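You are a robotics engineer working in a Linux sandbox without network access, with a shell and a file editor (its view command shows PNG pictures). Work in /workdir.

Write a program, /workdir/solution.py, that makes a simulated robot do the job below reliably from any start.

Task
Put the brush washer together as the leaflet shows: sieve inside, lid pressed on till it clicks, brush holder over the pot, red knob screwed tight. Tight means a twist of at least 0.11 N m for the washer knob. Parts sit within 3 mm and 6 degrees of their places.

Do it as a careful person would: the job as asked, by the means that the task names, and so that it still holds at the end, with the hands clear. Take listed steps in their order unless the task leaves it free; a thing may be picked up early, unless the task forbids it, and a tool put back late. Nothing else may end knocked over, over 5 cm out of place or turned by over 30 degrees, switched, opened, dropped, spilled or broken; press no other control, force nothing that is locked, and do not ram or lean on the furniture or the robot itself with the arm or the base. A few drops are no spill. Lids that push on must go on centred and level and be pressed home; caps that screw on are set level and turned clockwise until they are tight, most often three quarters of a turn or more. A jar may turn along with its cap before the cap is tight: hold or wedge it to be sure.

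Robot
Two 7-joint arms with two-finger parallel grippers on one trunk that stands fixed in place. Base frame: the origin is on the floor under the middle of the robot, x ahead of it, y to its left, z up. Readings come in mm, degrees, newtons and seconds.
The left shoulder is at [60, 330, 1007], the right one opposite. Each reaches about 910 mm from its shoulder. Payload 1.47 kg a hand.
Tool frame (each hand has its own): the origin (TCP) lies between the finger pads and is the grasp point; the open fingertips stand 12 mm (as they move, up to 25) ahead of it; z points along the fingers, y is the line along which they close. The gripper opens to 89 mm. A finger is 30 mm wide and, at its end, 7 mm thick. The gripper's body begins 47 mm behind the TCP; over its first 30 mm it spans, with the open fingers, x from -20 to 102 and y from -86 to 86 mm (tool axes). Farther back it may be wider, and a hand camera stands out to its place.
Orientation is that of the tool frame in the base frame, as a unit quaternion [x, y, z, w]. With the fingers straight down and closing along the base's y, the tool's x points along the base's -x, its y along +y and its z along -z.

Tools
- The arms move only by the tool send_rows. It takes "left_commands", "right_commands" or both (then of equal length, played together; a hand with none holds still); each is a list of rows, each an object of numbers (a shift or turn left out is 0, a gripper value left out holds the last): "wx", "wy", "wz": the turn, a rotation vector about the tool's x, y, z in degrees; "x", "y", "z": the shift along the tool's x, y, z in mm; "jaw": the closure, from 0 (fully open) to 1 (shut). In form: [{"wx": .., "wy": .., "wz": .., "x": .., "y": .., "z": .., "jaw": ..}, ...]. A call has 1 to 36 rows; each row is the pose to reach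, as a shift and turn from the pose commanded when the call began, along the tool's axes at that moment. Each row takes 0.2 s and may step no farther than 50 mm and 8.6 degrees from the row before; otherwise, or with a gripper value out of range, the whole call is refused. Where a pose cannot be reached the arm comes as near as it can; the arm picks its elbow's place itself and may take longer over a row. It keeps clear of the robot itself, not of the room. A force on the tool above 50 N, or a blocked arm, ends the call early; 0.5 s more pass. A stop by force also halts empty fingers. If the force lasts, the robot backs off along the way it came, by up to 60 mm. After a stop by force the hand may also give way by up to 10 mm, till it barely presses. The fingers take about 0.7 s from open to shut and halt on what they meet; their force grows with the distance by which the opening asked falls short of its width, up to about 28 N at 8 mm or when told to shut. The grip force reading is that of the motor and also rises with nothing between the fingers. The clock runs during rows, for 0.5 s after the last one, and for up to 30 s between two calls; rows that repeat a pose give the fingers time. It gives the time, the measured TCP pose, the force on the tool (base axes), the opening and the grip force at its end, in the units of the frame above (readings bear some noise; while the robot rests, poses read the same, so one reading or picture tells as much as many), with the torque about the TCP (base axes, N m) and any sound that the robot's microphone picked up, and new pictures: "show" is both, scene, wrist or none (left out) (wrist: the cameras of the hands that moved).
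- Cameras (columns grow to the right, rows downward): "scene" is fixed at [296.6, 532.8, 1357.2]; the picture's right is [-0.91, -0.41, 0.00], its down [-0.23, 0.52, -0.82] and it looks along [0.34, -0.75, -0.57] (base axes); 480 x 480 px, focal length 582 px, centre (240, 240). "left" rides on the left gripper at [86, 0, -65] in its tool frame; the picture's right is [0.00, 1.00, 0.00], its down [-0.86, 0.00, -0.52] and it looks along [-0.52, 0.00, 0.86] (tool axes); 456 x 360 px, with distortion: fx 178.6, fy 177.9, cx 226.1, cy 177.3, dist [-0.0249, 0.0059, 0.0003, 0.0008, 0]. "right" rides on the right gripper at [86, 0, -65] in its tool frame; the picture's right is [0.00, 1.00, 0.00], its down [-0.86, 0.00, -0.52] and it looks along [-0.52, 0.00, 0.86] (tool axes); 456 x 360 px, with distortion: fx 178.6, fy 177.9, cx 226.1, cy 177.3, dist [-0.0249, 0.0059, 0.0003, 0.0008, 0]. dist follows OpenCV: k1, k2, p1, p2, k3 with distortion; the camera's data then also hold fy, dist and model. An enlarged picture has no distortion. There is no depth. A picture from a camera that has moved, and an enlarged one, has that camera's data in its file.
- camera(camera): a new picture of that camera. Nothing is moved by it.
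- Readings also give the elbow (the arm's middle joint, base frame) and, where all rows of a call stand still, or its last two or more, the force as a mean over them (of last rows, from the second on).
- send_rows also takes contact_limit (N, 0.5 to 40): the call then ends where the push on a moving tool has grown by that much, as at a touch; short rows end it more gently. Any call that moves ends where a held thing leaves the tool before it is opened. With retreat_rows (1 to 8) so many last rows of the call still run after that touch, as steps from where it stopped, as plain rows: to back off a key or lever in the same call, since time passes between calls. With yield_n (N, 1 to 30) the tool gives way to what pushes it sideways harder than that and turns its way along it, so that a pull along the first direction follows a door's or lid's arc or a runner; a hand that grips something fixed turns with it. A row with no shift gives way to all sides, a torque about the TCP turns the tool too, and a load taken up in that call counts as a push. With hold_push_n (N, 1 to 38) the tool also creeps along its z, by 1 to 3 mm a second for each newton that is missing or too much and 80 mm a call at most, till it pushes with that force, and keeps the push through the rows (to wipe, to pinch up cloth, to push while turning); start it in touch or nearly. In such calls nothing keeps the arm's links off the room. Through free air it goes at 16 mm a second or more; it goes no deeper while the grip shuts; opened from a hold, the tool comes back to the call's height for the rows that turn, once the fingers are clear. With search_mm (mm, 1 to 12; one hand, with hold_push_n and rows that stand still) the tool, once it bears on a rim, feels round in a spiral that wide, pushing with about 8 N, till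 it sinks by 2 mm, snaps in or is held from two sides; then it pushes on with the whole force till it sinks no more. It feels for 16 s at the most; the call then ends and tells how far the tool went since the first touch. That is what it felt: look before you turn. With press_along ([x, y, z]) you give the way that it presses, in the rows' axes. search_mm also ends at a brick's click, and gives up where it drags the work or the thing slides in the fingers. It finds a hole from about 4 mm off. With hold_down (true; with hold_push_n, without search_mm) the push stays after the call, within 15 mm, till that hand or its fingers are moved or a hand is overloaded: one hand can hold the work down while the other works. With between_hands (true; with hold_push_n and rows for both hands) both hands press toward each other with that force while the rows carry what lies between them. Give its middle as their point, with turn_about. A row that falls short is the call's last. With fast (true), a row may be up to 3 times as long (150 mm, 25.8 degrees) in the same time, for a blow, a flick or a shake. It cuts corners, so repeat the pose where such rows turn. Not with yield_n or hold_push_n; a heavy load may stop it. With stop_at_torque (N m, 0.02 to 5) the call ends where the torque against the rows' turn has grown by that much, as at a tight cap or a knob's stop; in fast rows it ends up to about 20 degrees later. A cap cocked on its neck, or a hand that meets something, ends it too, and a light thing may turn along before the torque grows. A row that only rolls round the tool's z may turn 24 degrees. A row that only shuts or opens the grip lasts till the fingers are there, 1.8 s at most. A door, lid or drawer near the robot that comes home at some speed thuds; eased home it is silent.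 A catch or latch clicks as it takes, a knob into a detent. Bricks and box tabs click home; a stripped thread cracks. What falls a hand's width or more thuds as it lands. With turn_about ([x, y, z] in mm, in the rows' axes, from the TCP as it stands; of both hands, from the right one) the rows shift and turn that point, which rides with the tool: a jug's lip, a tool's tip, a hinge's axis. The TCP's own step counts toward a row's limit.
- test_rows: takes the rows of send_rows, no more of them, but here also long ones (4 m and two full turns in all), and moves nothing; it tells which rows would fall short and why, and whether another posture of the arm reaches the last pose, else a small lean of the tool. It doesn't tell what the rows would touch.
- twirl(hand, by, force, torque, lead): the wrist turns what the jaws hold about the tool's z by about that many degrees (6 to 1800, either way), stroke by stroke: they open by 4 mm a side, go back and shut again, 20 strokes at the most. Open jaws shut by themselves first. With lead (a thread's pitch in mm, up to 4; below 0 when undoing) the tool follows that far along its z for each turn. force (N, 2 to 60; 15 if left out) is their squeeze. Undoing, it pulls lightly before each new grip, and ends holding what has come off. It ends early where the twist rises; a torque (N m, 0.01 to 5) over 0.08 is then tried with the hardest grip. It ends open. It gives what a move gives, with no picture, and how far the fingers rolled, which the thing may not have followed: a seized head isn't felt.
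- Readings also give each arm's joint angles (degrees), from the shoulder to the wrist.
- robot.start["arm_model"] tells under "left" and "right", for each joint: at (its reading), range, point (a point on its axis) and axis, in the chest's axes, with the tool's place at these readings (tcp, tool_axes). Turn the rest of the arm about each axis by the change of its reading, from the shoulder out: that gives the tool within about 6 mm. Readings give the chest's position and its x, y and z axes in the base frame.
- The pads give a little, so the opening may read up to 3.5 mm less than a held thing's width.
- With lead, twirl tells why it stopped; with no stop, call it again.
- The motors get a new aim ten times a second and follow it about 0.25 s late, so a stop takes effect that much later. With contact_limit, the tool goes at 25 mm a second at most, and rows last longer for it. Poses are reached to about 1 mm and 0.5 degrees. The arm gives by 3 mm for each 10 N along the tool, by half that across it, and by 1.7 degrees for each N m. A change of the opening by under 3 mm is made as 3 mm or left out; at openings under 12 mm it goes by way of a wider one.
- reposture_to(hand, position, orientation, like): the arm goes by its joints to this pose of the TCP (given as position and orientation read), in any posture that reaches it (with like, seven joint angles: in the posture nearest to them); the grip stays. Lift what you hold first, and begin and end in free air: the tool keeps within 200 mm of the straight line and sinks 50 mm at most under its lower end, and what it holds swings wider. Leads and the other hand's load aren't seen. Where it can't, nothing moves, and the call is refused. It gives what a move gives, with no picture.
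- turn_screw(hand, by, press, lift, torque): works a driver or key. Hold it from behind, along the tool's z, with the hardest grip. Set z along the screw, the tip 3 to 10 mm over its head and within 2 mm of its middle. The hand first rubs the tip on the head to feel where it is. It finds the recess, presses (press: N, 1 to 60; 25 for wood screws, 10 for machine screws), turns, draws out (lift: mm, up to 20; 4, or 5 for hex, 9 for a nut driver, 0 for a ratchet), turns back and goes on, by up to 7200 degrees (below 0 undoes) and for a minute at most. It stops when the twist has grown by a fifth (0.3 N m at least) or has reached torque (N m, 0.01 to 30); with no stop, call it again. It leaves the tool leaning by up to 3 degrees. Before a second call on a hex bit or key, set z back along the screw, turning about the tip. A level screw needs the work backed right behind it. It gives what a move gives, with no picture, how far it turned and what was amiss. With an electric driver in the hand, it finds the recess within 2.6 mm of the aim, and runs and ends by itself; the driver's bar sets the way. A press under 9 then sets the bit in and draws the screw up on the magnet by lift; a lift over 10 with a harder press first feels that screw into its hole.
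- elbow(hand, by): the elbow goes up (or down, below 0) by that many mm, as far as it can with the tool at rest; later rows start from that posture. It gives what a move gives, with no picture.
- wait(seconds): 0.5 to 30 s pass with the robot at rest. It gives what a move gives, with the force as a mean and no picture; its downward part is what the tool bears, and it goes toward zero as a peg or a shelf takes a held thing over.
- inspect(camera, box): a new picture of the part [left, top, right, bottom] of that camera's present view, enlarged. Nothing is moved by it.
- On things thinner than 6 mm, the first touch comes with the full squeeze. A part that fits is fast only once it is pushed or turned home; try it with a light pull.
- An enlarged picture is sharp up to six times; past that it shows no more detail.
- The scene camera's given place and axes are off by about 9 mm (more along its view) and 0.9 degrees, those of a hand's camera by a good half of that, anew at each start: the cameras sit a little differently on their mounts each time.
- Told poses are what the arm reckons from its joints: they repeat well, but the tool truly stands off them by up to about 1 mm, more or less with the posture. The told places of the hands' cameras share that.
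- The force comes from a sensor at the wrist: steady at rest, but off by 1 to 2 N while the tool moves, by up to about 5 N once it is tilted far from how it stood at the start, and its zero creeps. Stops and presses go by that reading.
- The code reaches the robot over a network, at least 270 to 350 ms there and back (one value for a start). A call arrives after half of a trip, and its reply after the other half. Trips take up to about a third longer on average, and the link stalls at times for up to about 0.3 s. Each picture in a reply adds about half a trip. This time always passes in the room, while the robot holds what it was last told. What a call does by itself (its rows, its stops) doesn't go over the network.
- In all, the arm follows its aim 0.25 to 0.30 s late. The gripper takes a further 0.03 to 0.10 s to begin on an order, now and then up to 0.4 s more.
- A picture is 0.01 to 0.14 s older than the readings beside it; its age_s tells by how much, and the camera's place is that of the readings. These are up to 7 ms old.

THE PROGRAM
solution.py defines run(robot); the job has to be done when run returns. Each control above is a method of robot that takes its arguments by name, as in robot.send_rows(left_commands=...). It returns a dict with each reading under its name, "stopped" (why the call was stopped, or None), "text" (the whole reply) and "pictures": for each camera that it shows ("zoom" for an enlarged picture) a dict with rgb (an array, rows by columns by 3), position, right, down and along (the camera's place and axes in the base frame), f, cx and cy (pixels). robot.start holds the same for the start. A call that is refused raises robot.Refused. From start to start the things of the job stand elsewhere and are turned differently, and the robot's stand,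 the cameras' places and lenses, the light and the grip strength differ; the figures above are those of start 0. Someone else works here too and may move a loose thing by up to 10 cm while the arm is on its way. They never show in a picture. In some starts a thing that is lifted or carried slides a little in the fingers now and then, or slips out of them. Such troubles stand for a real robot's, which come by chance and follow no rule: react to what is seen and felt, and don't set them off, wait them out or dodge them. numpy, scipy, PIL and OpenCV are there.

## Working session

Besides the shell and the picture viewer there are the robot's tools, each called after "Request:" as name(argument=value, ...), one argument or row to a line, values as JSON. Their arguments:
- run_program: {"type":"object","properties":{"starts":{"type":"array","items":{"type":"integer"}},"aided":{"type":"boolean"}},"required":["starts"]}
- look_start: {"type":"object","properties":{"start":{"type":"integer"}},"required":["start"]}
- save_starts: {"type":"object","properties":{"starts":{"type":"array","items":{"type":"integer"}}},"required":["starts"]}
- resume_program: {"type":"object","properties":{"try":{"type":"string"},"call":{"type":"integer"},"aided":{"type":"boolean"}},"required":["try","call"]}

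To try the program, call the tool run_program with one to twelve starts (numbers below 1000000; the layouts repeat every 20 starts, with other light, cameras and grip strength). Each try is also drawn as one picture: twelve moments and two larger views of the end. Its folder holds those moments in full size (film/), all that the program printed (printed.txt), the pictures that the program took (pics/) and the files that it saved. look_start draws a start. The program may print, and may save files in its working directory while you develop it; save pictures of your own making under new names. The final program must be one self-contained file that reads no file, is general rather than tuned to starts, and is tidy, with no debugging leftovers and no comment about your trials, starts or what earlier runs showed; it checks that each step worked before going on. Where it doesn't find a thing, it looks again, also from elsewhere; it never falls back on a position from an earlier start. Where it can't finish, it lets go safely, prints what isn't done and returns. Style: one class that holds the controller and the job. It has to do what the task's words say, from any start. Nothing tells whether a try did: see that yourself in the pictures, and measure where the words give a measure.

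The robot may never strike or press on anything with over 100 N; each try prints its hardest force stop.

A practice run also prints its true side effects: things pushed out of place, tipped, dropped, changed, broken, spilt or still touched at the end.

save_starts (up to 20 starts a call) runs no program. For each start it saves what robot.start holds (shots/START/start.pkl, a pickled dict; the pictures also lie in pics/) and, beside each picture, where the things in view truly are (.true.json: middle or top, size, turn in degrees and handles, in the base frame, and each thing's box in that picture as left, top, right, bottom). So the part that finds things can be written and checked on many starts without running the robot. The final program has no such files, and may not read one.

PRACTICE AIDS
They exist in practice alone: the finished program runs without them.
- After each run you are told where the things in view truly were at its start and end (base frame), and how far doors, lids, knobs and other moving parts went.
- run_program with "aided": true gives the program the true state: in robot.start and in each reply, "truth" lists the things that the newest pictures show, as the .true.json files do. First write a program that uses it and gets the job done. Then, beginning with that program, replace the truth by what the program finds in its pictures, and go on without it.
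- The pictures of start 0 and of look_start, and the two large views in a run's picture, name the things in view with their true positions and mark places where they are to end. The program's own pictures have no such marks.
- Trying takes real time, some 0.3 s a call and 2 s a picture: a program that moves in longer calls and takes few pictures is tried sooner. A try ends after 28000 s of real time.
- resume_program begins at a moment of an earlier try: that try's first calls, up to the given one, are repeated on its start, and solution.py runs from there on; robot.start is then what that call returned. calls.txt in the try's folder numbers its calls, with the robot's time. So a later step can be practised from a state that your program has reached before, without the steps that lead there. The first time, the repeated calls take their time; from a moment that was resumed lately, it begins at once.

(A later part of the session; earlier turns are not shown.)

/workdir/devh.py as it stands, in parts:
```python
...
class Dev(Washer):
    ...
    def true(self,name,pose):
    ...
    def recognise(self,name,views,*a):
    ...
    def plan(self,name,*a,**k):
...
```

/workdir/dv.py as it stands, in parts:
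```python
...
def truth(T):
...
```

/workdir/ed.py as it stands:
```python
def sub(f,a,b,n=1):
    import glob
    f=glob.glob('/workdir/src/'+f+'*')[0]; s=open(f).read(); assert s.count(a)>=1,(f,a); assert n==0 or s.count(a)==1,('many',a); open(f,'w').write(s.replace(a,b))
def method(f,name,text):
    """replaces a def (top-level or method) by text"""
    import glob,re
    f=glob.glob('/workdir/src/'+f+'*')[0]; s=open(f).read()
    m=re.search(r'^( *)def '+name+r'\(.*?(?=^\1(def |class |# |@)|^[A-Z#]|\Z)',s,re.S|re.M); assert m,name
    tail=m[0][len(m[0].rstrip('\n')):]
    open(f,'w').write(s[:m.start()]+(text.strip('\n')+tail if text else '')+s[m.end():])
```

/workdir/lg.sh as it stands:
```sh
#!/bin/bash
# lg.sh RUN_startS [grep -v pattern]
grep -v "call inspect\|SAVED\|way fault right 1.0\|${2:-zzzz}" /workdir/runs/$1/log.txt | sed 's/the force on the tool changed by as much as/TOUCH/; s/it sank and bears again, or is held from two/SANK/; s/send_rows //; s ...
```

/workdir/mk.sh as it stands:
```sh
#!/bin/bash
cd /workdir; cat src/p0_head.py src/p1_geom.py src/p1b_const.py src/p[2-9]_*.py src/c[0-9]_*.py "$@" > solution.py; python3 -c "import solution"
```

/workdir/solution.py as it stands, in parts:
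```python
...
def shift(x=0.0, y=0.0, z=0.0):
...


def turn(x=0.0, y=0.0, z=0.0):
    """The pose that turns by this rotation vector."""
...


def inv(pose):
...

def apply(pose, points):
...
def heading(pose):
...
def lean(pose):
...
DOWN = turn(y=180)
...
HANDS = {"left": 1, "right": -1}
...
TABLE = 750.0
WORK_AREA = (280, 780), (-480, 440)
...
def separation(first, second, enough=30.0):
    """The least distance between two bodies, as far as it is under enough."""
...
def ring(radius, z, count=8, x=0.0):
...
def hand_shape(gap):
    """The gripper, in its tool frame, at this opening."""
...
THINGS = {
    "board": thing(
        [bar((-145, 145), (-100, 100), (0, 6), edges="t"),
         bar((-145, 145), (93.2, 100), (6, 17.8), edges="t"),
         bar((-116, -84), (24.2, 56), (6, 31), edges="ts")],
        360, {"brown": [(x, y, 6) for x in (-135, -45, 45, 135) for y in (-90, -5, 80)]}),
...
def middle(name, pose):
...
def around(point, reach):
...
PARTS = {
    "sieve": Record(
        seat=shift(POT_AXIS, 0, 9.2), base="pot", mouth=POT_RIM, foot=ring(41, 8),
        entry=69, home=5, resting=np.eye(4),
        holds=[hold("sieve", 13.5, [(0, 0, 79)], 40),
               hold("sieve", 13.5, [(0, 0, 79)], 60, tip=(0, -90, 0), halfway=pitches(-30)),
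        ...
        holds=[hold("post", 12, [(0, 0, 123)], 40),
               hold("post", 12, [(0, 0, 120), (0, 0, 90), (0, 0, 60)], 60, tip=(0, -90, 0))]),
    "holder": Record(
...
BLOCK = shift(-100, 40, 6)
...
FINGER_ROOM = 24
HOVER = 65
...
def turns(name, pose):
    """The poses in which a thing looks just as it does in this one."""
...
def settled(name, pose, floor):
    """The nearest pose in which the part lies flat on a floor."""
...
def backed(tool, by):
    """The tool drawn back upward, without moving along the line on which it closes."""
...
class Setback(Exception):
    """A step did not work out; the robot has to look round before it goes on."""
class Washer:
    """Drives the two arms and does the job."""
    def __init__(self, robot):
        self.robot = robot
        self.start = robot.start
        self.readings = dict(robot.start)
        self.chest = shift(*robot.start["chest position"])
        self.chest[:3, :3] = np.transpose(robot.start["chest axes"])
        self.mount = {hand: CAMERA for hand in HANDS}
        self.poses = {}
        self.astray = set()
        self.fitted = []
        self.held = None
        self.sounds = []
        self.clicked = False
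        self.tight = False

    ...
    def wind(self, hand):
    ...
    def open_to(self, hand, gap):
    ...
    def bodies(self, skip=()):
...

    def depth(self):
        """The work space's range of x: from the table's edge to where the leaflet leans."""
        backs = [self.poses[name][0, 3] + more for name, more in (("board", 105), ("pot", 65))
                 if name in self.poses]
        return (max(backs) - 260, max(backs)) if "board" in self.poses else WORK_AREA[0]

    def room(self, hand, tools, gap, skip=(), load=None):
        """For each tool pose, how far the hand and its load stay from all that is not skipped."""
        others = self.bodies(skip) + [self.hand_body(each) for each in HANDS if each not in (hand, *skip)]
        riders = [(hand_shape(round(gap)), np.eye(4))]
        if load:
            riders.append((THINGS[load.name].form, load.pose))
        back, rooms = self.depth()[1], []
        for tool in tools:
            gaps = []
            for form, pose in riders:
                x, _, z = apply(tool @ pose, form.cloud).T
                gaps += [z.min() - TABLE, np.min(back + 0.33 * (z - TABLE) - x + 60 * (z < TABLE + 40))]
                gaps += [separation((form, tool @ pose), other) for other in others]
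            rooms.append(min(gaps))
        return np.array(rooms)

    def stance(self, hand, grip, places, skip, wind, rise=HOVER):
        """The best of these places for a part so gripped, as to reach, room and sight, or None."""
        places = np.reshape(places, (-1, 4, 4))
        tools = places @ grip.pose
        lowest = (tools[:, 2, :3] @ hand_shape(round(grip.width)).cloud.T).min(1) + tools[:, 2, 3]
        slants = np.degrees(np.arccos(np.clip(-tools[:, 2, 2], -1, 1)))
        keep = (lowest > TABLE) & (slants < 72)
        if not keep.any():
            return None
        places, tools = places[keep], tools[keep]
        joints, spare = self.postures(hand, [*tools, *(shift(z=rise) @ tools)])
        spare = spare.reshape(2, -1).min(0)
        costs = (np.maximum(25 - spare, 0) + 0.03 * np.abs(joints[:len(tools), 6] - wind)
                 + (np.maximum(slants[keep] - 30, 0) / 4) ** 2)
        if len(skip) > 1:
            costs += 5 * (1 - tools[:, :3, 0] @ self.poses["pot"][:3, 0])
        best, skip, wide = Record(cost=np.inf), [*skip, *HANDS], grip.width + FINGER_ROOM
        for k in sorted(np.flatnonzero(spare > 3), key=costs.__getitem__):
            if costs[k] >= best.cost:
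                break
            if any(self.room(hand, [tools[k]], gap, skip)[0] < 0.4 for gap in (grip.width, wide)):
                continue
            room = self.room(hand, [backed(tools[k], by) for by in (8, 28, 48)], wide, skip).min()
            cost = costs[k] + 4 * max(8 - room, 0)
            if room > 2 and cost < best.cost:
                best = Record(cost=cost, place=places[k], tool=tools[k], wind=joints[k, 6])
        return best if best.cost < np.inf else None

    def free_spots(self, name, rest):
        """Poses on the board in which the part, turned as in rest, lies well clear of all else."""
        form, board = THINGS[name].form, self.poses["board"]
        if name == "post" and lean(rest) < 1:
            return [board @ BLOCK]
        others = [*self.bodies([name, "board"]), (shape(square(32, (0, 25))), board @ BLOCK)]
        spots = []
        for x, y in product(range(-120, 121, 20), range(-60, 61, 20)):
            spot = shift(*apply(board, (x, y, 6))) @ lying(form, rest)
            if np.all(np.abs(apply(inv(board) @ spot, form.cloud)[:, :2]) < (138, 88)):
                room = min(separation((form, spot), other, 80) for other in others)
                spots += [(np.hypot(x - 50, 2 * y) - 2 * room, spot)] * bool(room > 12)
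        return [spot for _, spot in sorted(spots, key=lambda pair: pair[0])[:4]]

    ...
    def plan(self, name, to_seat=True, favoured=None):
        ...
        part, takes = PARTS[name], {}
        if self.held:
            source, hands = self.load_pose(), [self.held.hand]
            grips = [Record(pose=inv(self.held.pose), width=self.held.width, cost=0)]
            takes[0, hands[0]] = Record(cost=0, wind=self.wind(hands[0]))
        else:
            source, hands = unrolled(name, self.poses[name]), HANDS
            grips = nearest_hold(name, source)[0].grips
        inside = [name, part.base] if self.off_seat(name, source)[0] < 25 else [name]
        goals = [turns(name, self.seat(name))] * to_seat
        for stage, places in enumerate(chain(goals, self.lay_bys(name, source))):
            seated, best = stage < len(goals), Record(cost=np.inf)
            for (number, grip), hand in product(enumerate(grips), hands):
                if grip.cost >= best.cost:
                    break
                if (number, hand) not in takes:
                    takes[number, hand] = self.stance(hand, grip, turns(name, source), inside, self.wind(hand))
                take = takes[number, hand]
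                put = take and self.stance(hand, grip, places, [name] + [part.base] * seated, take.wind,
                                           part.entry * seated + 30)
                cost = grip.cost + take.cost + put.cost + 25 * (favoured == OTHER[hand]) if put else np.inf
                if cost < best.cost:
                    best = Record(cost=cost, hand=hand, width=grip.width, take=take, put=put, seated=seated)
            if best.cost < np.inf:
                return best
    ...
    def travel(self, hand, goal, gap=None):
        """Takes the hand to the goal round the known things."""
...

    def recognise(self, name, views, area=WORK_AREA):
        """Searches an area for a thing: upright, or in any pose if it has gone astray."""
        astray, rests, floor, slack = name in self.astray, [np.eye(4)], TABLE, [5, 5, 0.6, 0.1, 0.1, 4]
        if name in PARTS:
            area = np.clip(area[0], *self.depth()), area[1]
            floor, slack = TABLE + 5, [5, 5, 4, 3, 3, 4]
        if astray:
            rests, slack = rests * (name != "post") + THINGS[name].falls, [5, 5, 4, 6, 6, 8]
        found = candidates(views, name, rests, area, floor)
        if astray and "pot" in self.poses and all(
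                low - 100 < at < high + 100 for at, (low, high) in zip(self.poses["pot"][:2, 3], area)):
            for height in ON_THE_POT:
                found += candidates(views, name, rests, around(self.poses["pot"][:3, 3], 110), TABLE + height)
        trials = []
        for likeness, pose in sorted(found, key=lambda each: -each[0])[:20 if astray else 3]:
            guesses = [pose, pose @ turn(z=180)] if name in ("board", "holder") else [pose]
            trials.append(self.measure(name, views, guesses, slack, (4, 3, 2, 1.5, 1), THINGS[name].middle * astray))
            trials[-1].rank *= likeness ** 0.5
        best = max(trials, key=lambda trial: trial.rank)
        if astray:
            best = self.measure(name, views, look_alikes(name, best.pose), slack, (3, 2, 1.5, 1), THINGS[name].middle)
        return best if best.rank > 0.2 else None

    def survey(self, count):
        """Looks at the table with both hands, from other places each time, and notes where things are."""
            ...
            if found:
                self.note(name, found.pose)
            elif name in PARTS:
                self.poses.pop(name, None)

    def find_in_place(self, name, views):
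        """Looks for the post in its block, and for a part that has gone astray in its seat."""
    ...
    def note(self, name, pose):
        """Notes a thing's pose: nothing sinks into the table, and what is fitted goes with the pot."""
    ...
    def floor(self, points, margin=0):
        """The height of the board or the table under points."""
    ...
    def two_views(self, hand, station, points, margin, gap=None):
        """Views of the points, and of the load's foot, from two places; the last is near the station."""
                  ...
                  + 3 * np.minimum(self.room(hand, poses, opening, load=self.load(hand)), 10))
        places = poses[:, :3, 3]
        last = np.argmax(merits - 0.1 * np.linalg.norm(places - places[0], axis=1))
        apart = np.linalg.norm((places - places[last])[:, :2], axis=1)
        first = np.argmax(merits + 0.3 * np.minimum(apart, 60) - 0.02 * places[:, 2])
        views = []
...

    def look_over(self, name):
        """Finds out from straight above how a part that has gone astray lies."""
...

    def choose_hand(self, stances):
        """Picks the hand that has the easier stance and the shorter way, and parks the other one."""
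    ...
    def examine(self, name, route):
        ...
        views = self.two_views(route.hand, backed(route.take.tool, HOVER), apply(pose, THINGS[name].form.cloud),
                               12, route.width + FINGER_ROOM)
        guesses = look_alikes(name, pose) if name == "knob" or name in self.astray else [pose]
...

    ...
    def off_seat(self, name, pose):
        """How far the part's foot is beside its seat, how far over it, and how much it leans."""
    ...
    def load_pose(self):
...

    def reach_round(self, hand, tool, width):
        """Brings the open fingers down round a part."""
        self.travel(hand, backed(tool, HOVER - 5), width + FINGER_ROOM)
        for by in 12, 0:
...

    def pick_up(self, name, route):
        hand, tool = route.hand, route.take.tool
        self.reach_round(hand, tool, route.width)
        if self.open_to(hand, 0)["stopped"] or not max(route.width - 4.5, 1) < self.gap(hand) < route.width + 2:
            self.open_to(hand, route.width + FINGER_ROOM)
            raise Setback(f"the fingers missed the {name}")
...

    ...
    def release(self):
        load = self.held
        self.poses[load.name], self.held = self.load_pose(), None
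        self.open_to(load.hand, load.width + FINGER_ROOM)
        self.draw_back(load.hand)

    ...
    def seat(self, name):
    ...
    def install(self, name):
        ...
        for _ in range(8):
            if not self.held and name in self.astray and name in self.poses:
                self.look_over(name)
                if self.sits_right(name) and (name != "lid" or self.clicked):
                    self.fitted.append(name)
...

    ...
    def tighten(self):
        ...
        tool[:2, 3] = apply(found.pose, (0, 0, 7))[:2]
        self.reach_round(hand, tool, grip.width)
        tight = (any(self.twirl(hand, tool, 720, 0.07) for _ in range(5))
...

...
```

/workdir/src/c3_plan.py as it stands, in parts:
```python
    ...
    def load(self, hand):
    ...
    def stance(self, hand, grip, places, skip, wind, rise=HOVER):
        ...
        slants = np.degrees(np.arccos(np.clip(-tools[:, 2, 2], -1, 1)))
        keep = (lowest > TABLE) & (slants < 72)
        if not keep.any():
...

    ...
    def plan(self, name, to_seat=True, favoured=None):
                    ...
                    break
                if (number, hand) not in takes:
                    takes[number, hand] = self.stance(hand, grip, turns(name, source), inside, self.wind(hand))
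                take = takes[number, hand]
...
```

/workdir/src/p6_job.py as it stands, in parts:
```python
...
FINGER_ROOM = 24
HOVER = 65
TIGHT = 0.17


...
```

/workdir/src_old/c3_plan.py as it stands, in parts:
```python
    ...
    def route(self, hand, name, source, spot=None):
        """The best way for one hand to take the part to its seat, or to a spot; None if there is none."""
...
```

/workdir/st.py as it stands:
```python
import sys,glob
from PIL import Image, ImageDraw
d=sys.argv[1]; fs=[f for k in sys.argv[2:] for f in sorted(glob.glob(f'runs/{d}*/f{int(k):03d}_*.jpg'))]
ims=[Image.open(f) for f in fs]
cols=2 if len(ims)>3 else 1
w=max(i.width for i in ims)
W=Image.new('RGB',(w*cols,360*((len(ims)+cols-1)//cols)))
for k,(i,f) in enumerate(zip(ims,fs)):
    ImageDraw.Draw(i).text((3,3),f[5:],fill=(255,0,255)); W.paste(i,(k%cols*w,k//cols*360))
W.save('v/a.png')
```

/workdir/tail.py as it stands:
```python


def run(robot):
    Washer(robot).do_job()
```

Request:
run_program(
  starts=[100,101,102,104],
  aided=true,
)

```text
start 100: the program ran to its end; ended at 1363 s after 496 calls; force stops 0; side effects: none; picture: runs/024_start100/film.png
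truly, at the start (base frame, mm): brush washer pot middle [640.0, -224.0, 789.0], turned 2.0 degrees; washer sieve middle [662.0, 52.0, 800.0], turned -86.0 degrees; washer post middle [657.0, 140.0, 839.0], turned -86.0 degrees; brush holder middle [556.0, 93.0, 762.0], turned -86.0 degrees; splash lid middle [597.0, -57.0, 770.0], turned -86.0 degrees; washer knob middle [692.0, -58.0, 763.0], turned -86.0 degrees; washer parts board middle [625.0, 37.0, 765.0], turned -86.0 degrees; brush washer leaflet middle [861.0, -184.0, 883.0], turned -90.0 degrees
truly, at the end (base frame, mm): brush washer pot middle [640.0, -224.0, 789.0], turned 2.0 degrees; washer sieve middle [624.0, -224.0, 803.0], turned 137.0 degrees; washer post middle [723.0, -296.0, 756.0], turned 4.0 degrees; brush holder middle [556.0, 93.0, 762.0], turned -86.0 degrees; splash lid middle [624.0, -224.0, 832.0], turned 143.0 degrees; washer knob middle [692.0, -58.0, 763.0], turned -86.0 degrees
truly, parts that move: water mister trigger turns from 0 (shut) to 20 (open) degrees: -0 at the start, -0 to -0 on the way, -0 at the end
Looking again: the sieve is not where it was.
Looking again: the sieve has slipped.
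Looking again: the lid has slipped.
Looking again: the post has slipped.
Looking again: the post, the board or the pot is not to be seen.
Looking again: the post is not where it was.
Looking again: the post, the board or the pot is not to be seen.
Looking again: the post is not where it was.
Looking again: the post is not where it was.
Looking again: the post is not where it was.
Looking again: no way to move the post.
Looking again: the fingers missed the post.
Looking again: the post, the board or the pot is not to be seen.
Looking again: no way to move the post.
Looking again: the post is not where it was.
Looking again: the post is not where it was.
Looking again: the post is not where it was.
Looking again: the post is not where it was.
Looking again: the post, the board or the pot is not to be seen.
Looking again: the post is not where it was.
Looking again: the post is not where it was.
Looking again: the post is not where it was.
Looking again: no way to move the post.
Looking again: the post is not where it was.
Not done: the post is not fitted.
Not done: the holder is not fitted.
Not done: the knob is not fitted.
Not done: the knob is not tight.

start 101: the program ran to its end; ended at 1376 s after 484 calls; force stops 0; side effects: none; picture: runs/024_start101/film.png
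truly, at the start (base frame, mm): brush washer pot middle [458.0, -201.0, 789.0], turned 3.0 degrees; washer sieve middle [459.0, 77.0, 800.0], turned -87.0 degrees; washer post middle [457.0, 165.0, 839.0], turned -87.0 degrees; brush holder middle [339.0, 154.0, 762.0], turned -78.0 degrees; splash lid middle [391.0, -31.0, 770.0], turned -87.0 degrees; washer knob middle [387.0, 214.0, 760.0], turned -169.0 degrees; washer parts board middle [421.0, 63.0, 765.0], turned -87.0 degrees; wide 26 mm flat paintbrush middle [594.0, 180.0, 756.0], turned 87.0 degrees; 6 mm round paintbrush middle [643.0, 205.0, 754.0], turned 89.0 degrees; plastic cup middle [734.0, 139.0, 786.0], turned -120.0 degrees; water mister trigger middle [820.0, 11.0, 930.0], turned to -0.0 degrees (shut 0.0, open 20.0); brush washer leaflet middle [664.0, -179.0, 883.0], turned -95.0 degrees; eraser middle [720.0, 270.0, 756.0], turned -20.0 degrees; pencil middle [663.0, 371.0, 753.0], turned -22.0 degrees
truly, at the end (base frame, mm): brush washer pot middle [458.0, -201.0, 789.0], turned 3.0 degrees; washer sieve middle [442.0, -202.0, 803.0], turned 89.0 degrees; washer post middle [499.0, -84.0, 762.0], turned -91.0 degrees; brush holder middle [339.0, 154.0, 762.0], turned -78.0 degrees; splash lid middle [442.0, -202.0, 832.0], turned 145.0 degrees; washer knob middle [387.0, 214.0, 760.0], turned -168.0 degrees; jar lid middle [610.0, 675.0, 809.0], turned -16.0 degrees; ochre paint jar middle [610.0, 675.0, 781.0], turned -16.0 degrees; plastic plate middle [670.0, 500.0, 756.0], turned -90.0 degrees; pencil middle [663.0, 371.0, 753.0], turned -22.0 degrees
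truly, parts that move: water mister trigger turns from 0 (shut) to 20 (open) degrees: -0 at the start, -0 to -0 on the way, -0 at the end
Looking again: the sieve has slipped.
Looking again: the lid has slipped.
Looking again: the post has slipped.
Looking again: no way to move the post.
Looking again: no way to move the post.
Looking again: no way to move the post.
Looking again: no way to move the post.
Looking again: no way to move the post.
Looking again: no way to move the post.
Looking again: no way to move the post.
Looking again: no way to move the post.
Looking again: no way to move the post.
Looking again: no way to move the post.
Looking again: no way to move the post.
Looking again: no way to move the post.
Looking again: no way to move the post.
Looking again: no way to move the post.
Looking again: no way to move the post.
Looking again: no way to move the post.
Looking again: no way to move the post.
Looking again: no way to move the post.
Looking again: no way to move the post.
Looking again: no way to move the post.
Looking again: no way to move the post.
Not done: the post is not fitted.
Not done: the holder is not fitted.
Not done: the knob is not fitted.
Not done: the knob is not tight.

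start 102: the program ran to its end; ended at 845 s after 329 calls; force stops 0; side effects: none; picture: runs/024_start102/film.png
truly, at the start (base frame, mm): brush washer pot middle [454.0, -223.0, 789.0], turned 92.0 degrees; washer sieve middle [478.0, 92.0, 800.0], turned -90.0 degrees; washer post middle [480.0, 180.0, 839.0], turned -90.0 degrees; brush holder middle [371.0, 195.0, 762.0], turned -144.0 degrees; splash lid middle [405.0, -12.0, 770.0], turned -90.0 degrees; washer knob middle [493.0, -38.0, 763.0], turned -125.0 degrees; washer parts board middle [440.0, 80.0, 765.0], turned -90.0 degrees; brush washer leaflet middle [671.0, -184.0, 883.0], turned -92.0 degrees; wide 26 mm flat paintbrush middle [594.0, 180.0, 756.0], turned 87.0 degrees; 6 mm round paintbrush middle [643.0, 205.0, 754.0], turned 89.0 degrees
truly, at the end (base frame, mm): brush washer pot middle [451.0, -221.0, 789.0], turned 91.0 degrees; washer sieve middle [450.0, -238.0, 803.0], turned 16.0 degrees; washer post middle [450.0, -167.0, 841.0], turned -91.0 degrees; brush holder middle [454.0, -218.0, 904.0], turned 87.0 degrees; splash lid middle [451.0, -237.0, 832.0], turned -138.0 degrees; washer knob middle [450.0, -167.0, 917.0], turned 171.0 degrees; jar lid middle [610.0, 675.0, 809.0], turned -16.0 degrees; ochre paint jar middle [610.0, 675.0, 781.0], turned -16.0 degrees; plastic plate middle [670.0, 500.0, 756.0], turned -90.0 degrees; pencil middle [663.0, 371.0, 753.0], turned -22.0 degrees
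truly, parts that move: water mister trigger turns from 0 (shut) to 20 (open) degrees: -0 at the start, -0 to -0 on the way, -0 at the end
Looking again: the sieve is not where it was.
Looking again: the sieve has slipped.
Looking again: the sieve is not where it was.
Looking again: the lid has slipped.
Looking again: the post has slipped.
Looking again: the holder has slipped.
Done: the brush washer is put together.

start 104: the program ran to its end; ended at 1305 s after 506 calls; force stops 0; side effects: bw post on the floor; picture: runs/024_start104/film.png
truly, at the start (base frame, mm): brush washer pot middle [577.0, -250.0, 789.0], turned -146.0 degrees; washer sieve middle [641.0, 38.0, 800.0], turned -90.0 degrees; washer post middle [643.0, 126.0, 839.0], turned -90.0 degrees; brush holder middle [520.0, 125.0, 762.0], turned -39.0 degrees; splash lid middle [568.0, -66.0, 770.0], turned -90.0 degrees; washer knob middle [663.0, -74.0, 763.0], turned -90.0 degrees; jar lid middle [760.0, 625.0, 809.0], turned -16.0 degrees; ochre paint jar middle [760.0, 625.0, 781.0], turned -16.0 degrees; brush washer leaflet middle [815.0, -240.0, 883.0], turned -90.0 degrees; plastic plate middle [820.0, 450.0, 756.0], turned -90.0 degrees
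truly, at the end (base frame, mm): brush washer pot middle [577.0, -250.0, 789.0], turned -146.0 degrees; washer sieve middle [591.0, -240.0, 803.0], turned -86.0 degrees; washer post middle [99.0, -626.0, 6.0], turned 52.0 degrees; brush holder middle [520.0, 125.0, 762.0], turned -39.0 degrees; splash lid middle [591.0, -241.0, 832.0], turned -53.0 degrees; washer knob middle [663.0, -74.0, 763.0], turned -90.0 degrees
truly, parts that move: water mister trigger turns from 0 (shut) to 20 (open) degrees: -0 at the start, -0 to -0 on the way, -0 at the end
Looking again: the sieve is not where it was.
Looking again: the sieve has slipped.
Looking again: the sieve has slipped.
Looking again: the lid has slipped.
Looking again: the post has slipped.
Looking again: the post, the board or the pot is not to be seen.
Looking again: the post is not where it was.
Looking again: the post is not where it was.
Looking again: the post is not where it was.
Looking again: the post is not where it was.
Looking again: the post is not where it was.
Looking again: the post is not where it was.
Looking again: the post is not where it was.
Looking again: no way to move the post.
Looking again: the post is not where it was.
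Looking again: the post, the board or the pot is not to be seen.
Looking again: the post is not where it was.
Looking again: the post is not where it was.
Looking again: the post is not where it was.
Looking again: the post is not where it was.
Looking again: the post is not where it was.
Looking again: the post is not where it was.
Looking again: the post is not where it was.
Looking again: the post is not where it was.
Not done: the post is not fitted.
Not done: the holder is not fitted.
Not done: the knob is not fitted.
Not done: the knob is not tight.
```

```bash
cd /workdir; python3 sm.py 024 | grep -v "is not where it was$\|not to be seen\|no way to move the post" | cut -c1-150
```

```text
024_start100
   [17 t28] pin sieve f2 s0.12 l0.0/0 ERR  35.17 -21.21  -0.01
   [43 t96] call send_rows right {'heard': 'thud'} at 608.6,-57.4,948.5 y19.3 l170.3 gap 27.1 h 104.3
   [43 t96] DROP sieve 2 608.7,-57.1,863.5 y-160.8 l0.2
   [45 t99] SETBACK the sieve has slipped
   [102 t217] DROP lid 2 595.3,-92.3,893.5 y-152.0 l0.6
   [104 t221] SETBACK the lid has slipped
   [160 t336] DROP post 10 714.6,-281.1,863.7 y-177.7 l0.1
   [162 t339] SETBACK the post has slipped
   [174 t354] recognise post NONE 15s
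   [182 t378] recognise post f35 s0.40 l88.5/90 ERR -216.76  467.65    0.75
   [187 t402] recognise post f37 s0.51 l84.0/90 ERR -232.45  489.43    2.35
   [193 t424] pin post f39 s0.37 l90.3/90 ERR -233.16  484.42   -0.71
   [203 t442] recognise post NONE 15s
   [211 t466] recognise post f40 s0.41 l78.8/90 ERR -210.94  301.4     4.91
   [216 t492] recognise post NONE 5s
   [225 t506] recognise post f42 s0.41 l89.6/90 ERR -216.43  467.8     2.44
   [230 t531] recognise post f44 s0.53 l87.7/90 ERR -232.93  493.17    3.44
   ...
   [493 t1350] pin post f99 s0.33 l89.2/90 ERR -230.27  358.79    0.81
   [496 t1362] END ['sieve', 'lid'] False
024_start101
   [23 t40] DROP sieve 13 400.3,-120.9,870.2 y-131.3 l0.2
   [25 t43] SETBACK the sieve has slipped
   [47 t92] pin sieve f8 s0.20 l0.1/20 ERR  -3.25   9.99 -10.92
   [82 t158] DROP lid 3 385.3,-172.2,894.1 y-162.2 l0.3
   [84 t161] SETBACK the lid has slipped
   [123 t238] SNAP lid False h 6.7 [ 0.18 0.03 6.68 0.19 -0.17 0.08]
   [154 t291] DROP post 5 517.6,-75.0,838.2 y-87.8 l0.6
   [156 t294] SETBACK the post has slipped
   ...
   [484 t1376] END ['sieve', 'lid'] False
024_start102
   [16 t27] pin sieve f2 s0.08 l0.0/0 ERR  55.11 -29.8    0.06
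   [44 t96] DROP sieve 11 423.4,-295.7,893.1 y-73.6 l0.2
   [46 t99] SETBACK the sieve has slipped
   [57 t110] recognise sieve f9 s0.42 l0.5/5 ERR   94.94 -134.68   78.52
   [62 t134] recognise sieve f11 s0.42 l44.1/5 ERR   87.25 -106.85   85.55
   [66 t143] pin sieve f13 s0.14 l0.0/5 ERR   84.55 -108.2    -3.05
   [118 t249] call send_rows right {'heard': 'thud'} at 414.6,-154.0,929.2 y120.7 l179.6 gap 66.4 h 75.2
   [118 t249] DROP lid 5 414.8,-153.7,892.7 y-59.3 l0.4
   [120 t252] SETBACK the lid has slipped
   [175 t367] DROP post 3 452.5,32.8,802.0 y-4.5 l0.4
   [177 t370] SETBACK the post has slipped
   [209 t455] held 0.87 [0.8, -0.1, -3.3, -0.1, 2.0, 0.0]
   [231 t505] call send_rows right {'heard': 'thud'} at 349.4,173.1,940.7 y35.4 l179.8 gap 32.0 h 16.3
   [231 t505] DROP holder 2 374.6,190.6,914.9 y-145.1 l0.7
   [233 t508] SETBACK the holder has slipped
   [329 t845] END ['sieve', 'lid', 'post', 'holder', 'knob'] True
024_start104
   [19 t37] pin sieve f2 s0.49 l0.0/0 ERR 66.12  8.1   0.02
   [45 t98] DROP sieve 7 594.8,-304.9,892.0 y-41.4 l0.0
   [47 t101] SETBACK the sieve has slipped
   [67 t142] pin sieve f13 s0.27 l0.1/0 ERR   9.68  -0.99 -77.9 
   [81 t166] call send_rows right the held thing left the tool at 591.0,-240.8,919.3 y138.5 l179.3 gap 0.0 h 75.9
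   [81 t166] SETBACK the sieve has slipped
   [107 t208] held 0.84 [-0.2, -0.0, 4.7, -0.0, -0.2, -0.0]
   [108 t212] call send_rows right {'heard': 'thud'} at 655.0,-238.6,934.5 y138.5 l179.9 gap 65.5 h 75.8
   [108 t212] DROP lid 8 654.9,-238.4,893.3 y-41.5 l0.3
   [110 t215] SETBACK the lid has slipped
   [165 t324] DROP post 8 516.0,-149.3,808.7 y-19.5 l2.3
   [166 t325] call wait right {'heard': 'thud, thud'} at 518.8,-150.1,936.3 y160.1 l162.2 gap 25.9 h 50.6
   [167 t326] call send_rows right {'heard': 'thud'} at 518.8,-150.1,936.4 y160.1 l162.2 gap 0.0 h 50.7
   [167 t326] SETBACK the post has slipped
   [178 t336] recognise post NONE 13s
   [186 t359] recognise post f34 s0.44 l92.1/90 ERR 535.03 405.43 837.87
   [191 t383] recognise post f36 s0.62 l127.0/90 ERR 552.48 436.61 901.45
   [191 t383] plan post right cost 196 take 650.1,-186.1,941.0 y-66.4 l123.0 put 639.9,100.7,823.0 y89.8 l110.0 RELAY 640.0,125.3,763
   [196 t401] pin post f38 s0.17 l0.2/90 ERR 546.14 465.48 826.71
   ...
   [504 t1296] pin post f109 s0.40 l90.3/90 ERR 555.63 790.96 755.39
   [506 t1305] END ['sieve', 'lid'] False
```

```bash
cd /workdir; python3 - <<'E'
import json,glob,numpy as np
for s in range(20):
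    T={}
    for f in glob.glob(f'shots/{s}/pics/*.true.json'):
        for t in json.load(open(f))['things']: T[t['name']]=t
    L=T.get('brush washer leaflet'); P=T['brush washer pot']; B=T.get('washer parts board'); po=T['washer post']
    bx=B['centre'][0] if B else po['centre'][0]-40
    fb=T.get('wide 26 mm flat paintbrush')
    if L: print(s,'board',bx,'pot',P['centre'][0]-bx,'leaf',L['centre'][0]-bx,L['centre'][1]-P['centre'][1],L['size'],L['yaw'],'brush',fb and (fb['centre'][0]-bx,fb['size']))
E
W=200 ./lg.sh 024_start101 'measure\|pin ' | awk -F'[][ ]' '$2>150 && $2<185'; python3 st.py 024_start101 29 30; ls runs/024_start101/f0[23]*
```

```text
1 board 421.0 pot 37.0 leaf 243.0 21.0 [420.0, 193.0, 265.0] -95.0 brush (173.0, [200.0, 26.0, 13.0])
2 board 440.0 pot 14.0 leaf 231.0 39.0 [420.0, 193.0, 265.0] -92.0 brush (154.0, [200.0, 26.0, 13.0])
3 board 471.0 pot 16.0 leaf 240.0 19.0 [420.0, 193.0, 265.0] -90.0 brush (173.0, [200.0, 26.0, 13.0])
7 board 477.0 pot 6.0 leaf 239.0 27.0 [420.0, 193.0, 265.0] -94.0 brush (167.0, [200.0, 26.0, 13.0])
8 board 532.0 pot -12.0 leaf 239.0 42.0 [420.0, 193.0, 265.0] -89.0 brush (162.0, [200.0, 26.0, 13.0])
9 board 490.0 pot -21.0 leaf 222.0 25.0 [420.0, 193.0, 265.0] -90.0 brush (154.0, [200.0, 26.0, 13.0])
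10 board 540.0 pot -8.0 leaf 229.0 19.0 [420.0, 193.0, 265.0] -89.0 brush None
11 board 540.0 pot -11.0 leaf 233.0 10.0 [420.0, 193.0, 265.0] -92.0 brush (154.0, [200.0, 26.0, 13.0])
12 board 540.0 pot -19.0 leaf 232.0 52.0 [420.0, 193.0, 265.0] -90.0 brush (154.0, [200.0, 26.0, 13.0])
13 board 593.0 pot -35.0 leaf 230.0 35.0 [420.0, 193.0, 265.0] -91.0 brush None
14 board 487.0 pot 31.0 leaf 234.0 32.0 [420.0, 193.0, 265.0] -87.0 brush (157.0, [200.0, 26.0, 13.0])
16 board 490.0 pot -23.0 leaf 224.0 -53.0 [420.0, 193.0, 265.0] -90.0 brush (154.0, [200.0, 26.0, 13.0])
19 board 433.0 pot -16.0 leaf 225.0 11.0 [420.0, 193.0, 265.0] -91.0 brush (161.0, [200.0, 26.0, 13.0])
[153 t288] held f31 score 0.87 n149 moved [ 0.5 0.3 0.3 -0.1 0.9 0. ] ERR [-0.99 -1.29 -0.46] yaw 0.6 tilt 0
[154 t291] DROP post 5 517.6,-75.0,838.2 y-87.8 l0.6
[155 t292] call wait right F [0.1, 0.1, 0.0] at 518.7,-74.1,966.6 y91.9 l179.1 gap 26.1 h 79.9
[156 t294] SETBACK the post has slipped joints [14.6, 11.7, 16.1, 102.8, -3.9, 66.9, -60.1] [-22.6, -30.7, -2.7, 130.0, -1.2, 80.7, -144.7]
[167 t305] recognise post f32 score 0.72 rank 0.54 497.0,-0.8,759.5 y-156.7 l89.8 ERR [ 1. 0.21 -2.24] yaw 24.3 tilt 90 11s
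[167 t305] survey board 421.7,62.8,750.0 y-87.5 l0.0 | pot 457.4,-200.9,750.0 y2.5 l0.0 | holder 345.0,156.3,756.5 y-77.8 l0.9 | knob 388.0,215.6,756.0 y-0.1 l1.2 | sieve 441.8,-201.3,758.8 y-162.5 l0
[172 t334] recognise post f34 score 0.83 rank 0.67 495.9,-0.7,761.9 y179.7 l90.3 ERR [-0.03 0.34 -0.62] yaw 0.7 tilt 90 8s
[172 t334] SETBACK no way to move the post joints [8.7, 11.7, 25.2, 126.9, -7.5, 42.7, 8.8] [-22.0, -30.6, -2.7, 129.9, -1.5, 80.8, -144.0]
[174 t347] call reposture_to right F [0.1, 0.2, 0.3] at 451.8,-72.5,902.3 y30.0 l179.8 gap 88.8
[183 t358] recognise post f35 score 0.73 rank 0.53 497.2,-1.3,760.2 y-132.1 l89.6 ERR [ 1.09 -0.2 -1.24] yaw -41.1 tilt 90 14s
[183 t358] survey board 421.3,63.0,750.0 y-87.5 l0.0 | pot 457.8,-201.5,750.0 y2.5 l0.0 | holder 345.3,155.7,756.4 y-77.6 l0.3 | knob 386.9,216.6,756.7 y0.0 l1.3 | sieve 442.2,-201.9,758.8 y-162.5 l0.
runs/024_start101/f020_lid.jpg
runs/024_start101/f021_lid.jpg
runs/024_start101/f022_held.jpg
runs/024_start101/f023_held.jpg
runs/024_start101/f024_pot.jpg
runs/024_start101/f025_held.jpg
runs/024_start101/f026_pot.jpg
runs/024_start101/f027_pot.jpg
runs/024_start101/f028_lid.jpg
runs/024_start101/f029_post.jpg
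runs/024_start101/f030_post.jpg
runs/024_start101/f031_held.jpg
runs/024_start101/f032_rec_post.jpg
runs/024_start101/f033_post.jpg
runs/024_start101/f034_rec_post.jpg
runs/024_start101/f035_rec_post.jpg
runs/024_start101/f036_post.jpg
runs/024_start101/f037_rec_post.jpg
runs/024_start101/f038_rec_post.jpg
runs/024_start101/f039_post.jpg
```

View /workdir/runs/024_start101/film.png

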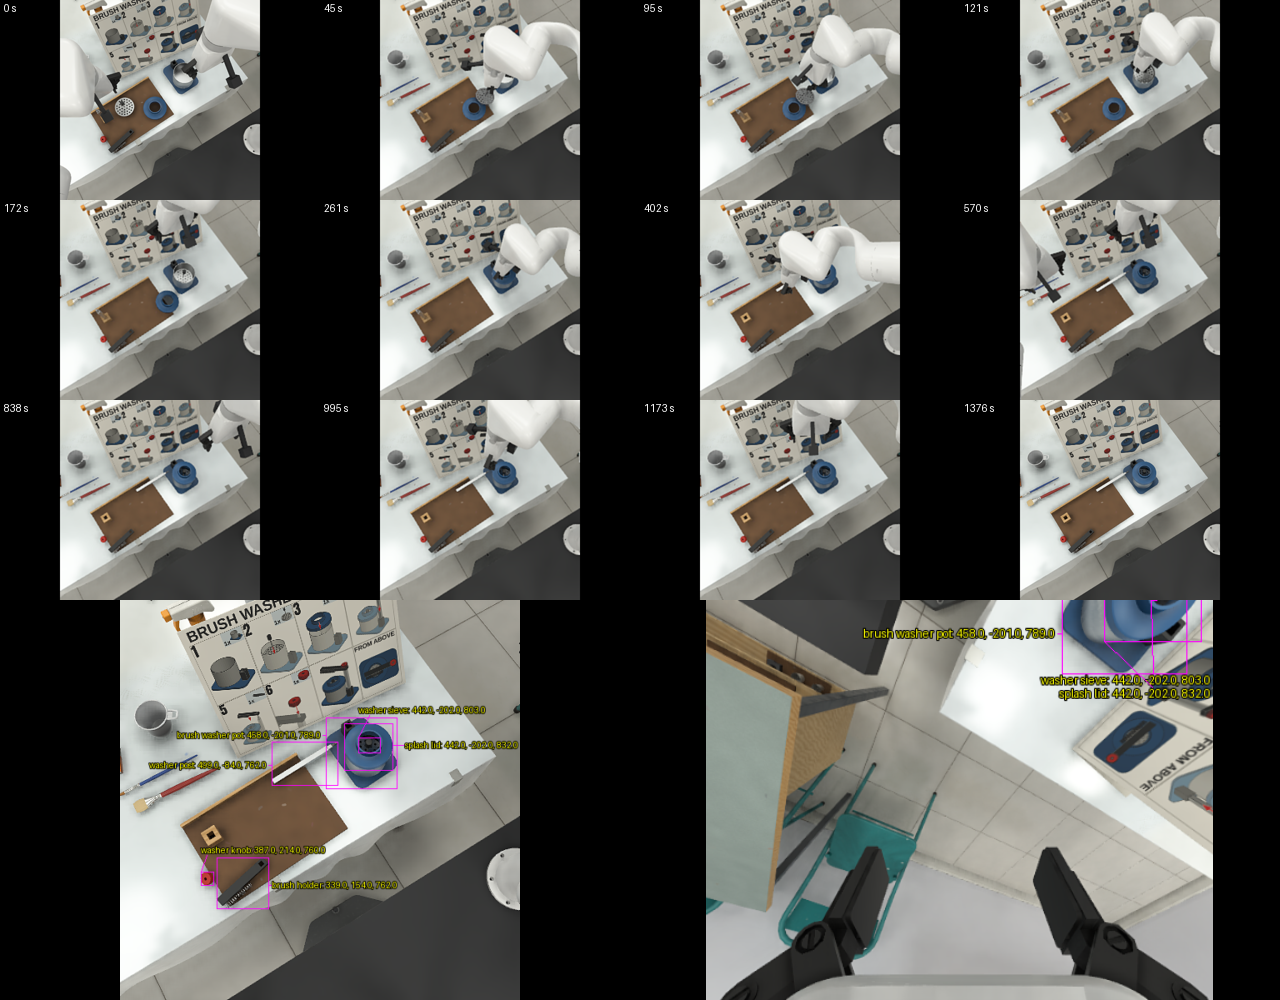

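```bash
cd /workdir; python3 - <<'E'
from ed import *
method('c3','depth','''
    def depth(self):
        """The work space's range of x: from the table's edge to about where the leaflet stands."""
        backs = [self.poses[name][0, 3] + more for name, more in (("board", 135), ("pot", 95))
                 if name in self.poses]
        return (max(backs) - 290, max(backs)) if "board" in self.poses else WORK_AREA[0]
''')
sub('c3','gaps += [z.min() - TABLE, np.min(back + 0.33 * (z - TABLE) - x + 60 * (z < TABLE + 40))]','gaps += [z.min() - TABLE, np.min(back + 0.5 * (z - TABLE) - x) / 3]')
sub('c3','''        """For each tool pose, how far the hand and its load stay from all that is not skipped."""''','''        """For each tool pose, how far the hand and its load stay from all that is not skipped.

        Only a third of the way to the leaning leaflet counts, since its place is not measured.
        """''')
sub('c3','def stance(self, hand, grip, places, skip, wind, rise=HOVER):','def stance(self, hand, grip, places, skip, wind, rise=HOVER, play=FINGER_ROOM):')
sub('c3','grip.width + FINGER_ROOM\n','grip.width + play\n')
sub('c3','best = Record(cost=cost, place=places[k], tool=tools[k], wind=joints[k, 6])','best = Record(cost=cost, place=places[k], tool=tools[k], wind=joints[k, 6], opening=wide)')
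sub('c3','''    def free_spots(''','''    def taking(self, hand, grip, name, source):
        """The stance for taking a loose part; in a tight spot the fingers open less, or come aslant."""
        skip = [name, PARTS[name].base] if self.off_seat(name, source)[0] < 25 else [name]
        options = [(0, [0], FINGER_ROOM), (25, [0], 10)]
        if name == "post" and lean(source) > 45:
            options.append((60, [18, -18], 10))
        for cost, rolls, play in options:
            places = [place @ turn(z=roll) for place in turns(name, source) for roll in rolls]
            found = self.stance(hand, grip, places, skip, self.wind(hand), play=play)
            if found:
                found.cost += cost
                return found
        return None

    def free_spots(''')
sub('c3','''        inside = [name, part.base] if self.off_seat(name, source)[0] < 25 else [name]
''','')
sub('c3','self.stance(hand, grip, turns(name, source), inside, self.wind(hand))','self.taking(hand, grip, name, source)')
sub('c5','''    def reach_round(self, hand, tool, width):
        """Brings the open fingers down round a part."""
        self.travel(hand, backed(tool, HOVER - 5), width + FINGER_ROOM)''','''    def reach_round(self, hand, tool, opening):
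        """Brings the open fingers down round a part."""
        self.travel(hand, backed(tool, HOVER - 5), opening)''')
sub('c5','self.reach_round(hand, tool, route.width)','self.reach_round(hand, tool, route.take.opening)')
sub('c5','self.open_to(hand, route.width + FINGER_ROOM)','self.open_to(hand, route.take.opening)')
sub('c5','self.reach_round(hand, tool, grip.width)','self.reach_round(hand, tool, grip.width + FINGER_ROOM)')
sub('p6','[(0, 0, 120), (0, 0, 90), (0, 0, 60)]','[(0, 0, z) for z in (120, 95, 70, 45, 20)]')
# stations over the table
sub('c4','''        places = poses[:, :3, 3]
        last =''','''        places = poses[:, :3, 3]
        if self.held:
            merits -= 0.15 * np.maximum(np.abs((poses @ self.held.pose)[:, 0, 3] - np.mean(self.depth())) - 40, 0)
        last =''')
method('c4','look_over','''
    def look_over(self, name, spot):
        """Looks from above for a part round a spot, and notes how it lies; tells whether it is there."""
        spot = np.r_[np.clip(spot[0], self.depth()[0] + 40, self.depth()[1] - 40), spot[1], TABLE + 10]
        places = [shift(*spot) @ turn(z=yaw) for yaw in range(0, 360, 30)]
        for height in range(110, 270, 50):
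            over = Record(pose=shift(35, 0, height) @ DOWN, width=65)
            stances = {hand: self.stance(hand, over, places, [], self.wind(hand), 0) for hand in HANDS}
            if any(stances.values()):
                hand = self.choose_hand(stances)
                views = self.two_views(hand, stances[hand].tool, spot + ring(90, 0, 16), 30, 89)
                found = self.find_in_place(name, views) or self.recognise(name, views, around(spot, 150), 0.4)
                if found:
                    self.note(name, found.pose)
                return bool(found)
        return False

    def find_again(self, name):
        """Searches for a part that has gone astray: where it seems to be, then round where it was last."""
        spots = [middle(name, self.poses[name])] if name in self.poses else []
        if name in self.last_place:
            spots += [self.last_place[name] + step for step in ((30, 0, 0), (0, 130, 0), (0, -130, 0))]
        if not any(self.look_over(name, spot) for spot in spots):
            raise Setback(f"the {name} is not to be found")
''')
sub('c4','def recognise(self, name, views, area=WORK_AREA):','def recognise(self, name, views, area=WORK_AREA, least=0.27):')
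sub('c4','return best if best.rank > 0.2 else None','return best if best.rank > least else None')
sub('c5','''            if not self.held and name in self.astray and name in self.poses:
                self.look_over(name)
''','''            if not self.held and name in self.astray:
                self.find_again(name)
''')
sub('c0','''        self.astray = set()
''','''        self.astray = set()
        self.last_place = {}
''')
sub('c5','''        self.poses[load.name], self.held = self.load_pose(), None
''','''        self.poses[load.name], self.held = self.load_pose(), None
        self.last_place[load.name] = middle(load.name, self.poses[load.name])
''')
sub('c4','''        self.note(name, found.pose)

    def locate_pot''','''        self.note(name, found.pose)
        self.last_place[name] = middle(name, found.pose)

    def locate_pot''')
sub('c4','''                               12, route.width + FINGER_ROOM)''','''                               12, route.take.opening)''')
E
cat >> devh.py <<'E'
import builtins
def print(*a,**k):
    if 'file' in k or not str(a[0]).startswith(('Looking','Not done: the')): builtins.print(*a,**k)
E
cat > t_fall.py <<'E'
"""t_fall.py files : plans from the true pose of a fallen part"""
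import pickle,glob,sys,time
from solution import *
np.set_printoptions(precision=0,suppress=True,linewidth=170)
class R: pass
def parked(h): return hand_shape(89), shift(350, HANDS[h] * 470, 1060) @ turn(z=HANDS[h] * 60) @ DOWN
def world(s):
    import json,dv
    T={}
    for f in glob.glob(f'shots/{s}/pics/*.true.json'):
        for t in json.load(open(f))['things']: T[t['name']]=t
    P=dv.truth(T.values()); P.pop('leaflet',None)
    if 'board' not in P: P['board']=P['post']@inv(BLOCK)
    r=R(); r.start=pickle.load(open(f'shots/{s}/start.pkl','rb')); w=Washer(r); w.poses=P; w.hand_body=parked; return w
if __name__=='__main__':
  name,hi,n,seed=sys.argv[1],int(sys.argv[2]),int(sys.argv[3]),int(sys.argv[4]); rng=np.random.default_rng(seed); ok=0
  for k in range(n):
    s=rng.integers(20); w=world(s); src=w.poses[name][:2,3]
    for p in PARTS:
        if p==name: break
        w.poses[p]=w.seat(p); w.fitted.append(p)
    while True:
        xy=src+(w.seat(name)[:2,3]-src)*rng.uniform(0,1.05)+rng.normal(0,25,2)
        rest=turn(z=rng.uniform(0,360))@PARTS[name].holds[hi].rest
        if name=='post': xy=xy+(middle(name,rest)-rest[:3,3])[:2]
        pose=shift(*xy,0)@rest; pose=shift(z=w.floor(apply(pose,THINGS[name].form.cloud)).max())@pose
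        c=apply(pose,THINGS[name].form.cloud); bx=w.poses['board'][0,3]
        if min(separation((THINGS[name].form,pose),b) for b in w.bodies([name]))>-.1 and c[:,0].max()<bx+135 and c[:,0].mean()>bx-130: break
    w.poses[name]=pose; w.astray.add(name); line=f'{s:2d} {middle(name,pose)[:2]-w.poses["board"][:2,3]} pot {w.poses["pot"][:2,3]-w.poses["board"][:2,3]} dir {pose[:2,2]*10 if lean(pose)%180>10 else pose[:2,0]*10}'; t=time.time()
    try:
        for _ in range(5):
            q=w.plan(name); line+=f' {q.hand[0]}{q.cost:.0f}/o{q.take.opening-q.width:.0f}'
            if q.seated: ok+=1; break
            w.poses[name]=settled(name,q.put.place,756) if lean(q.put.place)>44 and not(name in('sieve','knob') and lean(q.put.place)<40) else shift(*q.put.place[:2,3],756)@turn(z=heading(q.put.place)); line+=f' RELAY l{lean(q.put.place):.0f}'
        else: line+=' LOOP'
    except Setback: line+=' FAIL'
    if 'FAIL' in line or 'LOOP' in line or '-v' in sys.argv: print(line,f'{time.time()-t:.0f}s',flush=True)
  print(name,hi,'ok',ok,'of',n)
E
./mk.sh tail.py; (timeout 570 python3 t_fall.py post 1 12 1 -v > /tmp/a &  timeout 570 python3 t_plan.py 0 1 4 10 15 18; timeout 500 python3 t_fall.py post 1 12 2 -v; wait; cat /tmp/a)
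```

```text
 0 | si r14/t10 | li r4/t0 | po r38/t30 | ho r11/t0 | kn r15/t10 2s
 1 | si r4/t0 | li r4/t0 | po r6/t0 | ho r17/t0 | kn r10/t0 2s
 4 | si r10/t0 | li r2/t0 | po r32/t30 | ho r20/t0 | kn r16/t10 2s
10 | si l10/t0 | li l4/t0 | po l25/t20 | ho r17/t0 | kn r22/t10 3s
15 | si r17/t10 | li r6/t0 | po r40/t30 | ho r20/t0 | kn r55/t30 4s
18 | si l7/t0 | li l3/t0 | po l24/t20 | ho r17/t0 | kn r40/t20 4s
16 [ -36.67 -116.42] pot [ -23. -236.] dir [-9.79  2.03] l81/o24 15s
 5 [  45.41 -256.77] pot [  -5. -322.] dir [ 5.67 -8.24] r28/o24 RELAY l90 r79/o24 30s
11 [-118.77 -195.23] pot [ -11. -306.] dir [-7.92 -6.11] l82/o24 15s
10 [-9.26 99.19] pot [  -8. -304.] dir [-5.84  8.12] l118/o10 20s
11 [ -5.95 115.21] pot [ -11. -306.] dir [2.97 9.55] l88/o24 18s
12 [-31.63  24.89] pot [ -19. -290.] dir [-8.11 -5.85] l79/o24 16s
 5 [-38.94 -56.48] pot [  -5. -322.] dir [-9.24  3.84] l85/o24 16s
 9 [ -44.45 -129.09] pot [ -21. -293.] dir [-3.98 -9.17] r88/o24 16s
 1 [  60.91 -122.17] pot [  37. -264.] dir [-2.71  9.62] l81/o24 18s
 9 [ -17.31 -122.59] pot [ -21. -293.] dir [-2.64  9.65] l81/o24 17s
 9 [-6.63 94.6 ] pot [ -21. -293.] dir [-4.16  9.09] l124/o24 21s
 8 [  9.79 -33.78] pot [ -12. -324.] dir [3.52 9.36] l80/o24 14s
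post 1 ok 12 of 12
 9 [ -81.73 -227.39] pot [ -21. -293.] dir [-6.66 -7.46] l116/o24 19s
10 [ 12.42 -13.49] pot [  -8. -304.] dir [-0.02 10.  ] l93/o24 13s
 1 [-24.95 -83.42] pot [  37. -264.] dir [-9.82  1.88] l81/o24 13s
 5 [ 45.14 -46.77] pot [  -5. -322.] dir [-1.67  9.86] l80/o24 13s
 7 [  -2.12 -146.28] pot [   6. -299.] dir [4.07 9.13] l84/o24 16s
12 [-47.28 150.15] pot [ -19. -290.] dir [-7.14  7.  ] l119/o24 20s
 6 [ -96.33 -151.09] pot [   1. -268.] dir [-7.52  6.59] l82/o24 18s
 9 [-12.88 -95.54] pot [ -21. -293.] dir [-4.34 -9.01] r81/o24 14s
11 [-71.27 -65.92] pot [ -11. -306.] dir [-10.     0.24] l82/o24 15s
 7 [  22.88 -109.81] pot [   6. -299.] dir [ 0.49 -9.99] r109/o24 15s
18 [-57.43 -92.  ] pot [ -12. -247.] dir [-5.34  8.45] r80/o24 19s
15 [ 38.12 -13.71] pot [ -15. -304.] dir [ 3.92 -9.2 ] r103/o24 18s
post 1 ok 12 of 12
```

```bash
cd /workdir; python3 - <<'E'
from ed import *
sub('c3','''                if (number, hand) not in takes:
''','''                if all(lean(place @ grip.pose) < 180 - STEEPEST for place in places):
                    continue
                if (number, hand) not in takes:
''')
sub('c3','(slants < 72)','(slants < STEEPEST)')
sub('p6','HOVER = 65\n','HOVER = 65\nSTEEPEST = 72\n')
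E
sed -i 's/^WHICH=.*/WHICH=["post"]*3/' e8.py; ./mk.sh tail.py; python3 t_fall.py post 1 2 1 -v; ./mk.sh devh.py e8.py
```

```text
 9 [ -81.73 -227.39] pot [ -21. -293.] dir [-6.66 -7.46] l116/o24 8s
10 [ 12.42 -13.49] pot [  -8. -304.] dir [-0.02 10.  ] l93/o24 7s
post 1 ok 2 of 2
```

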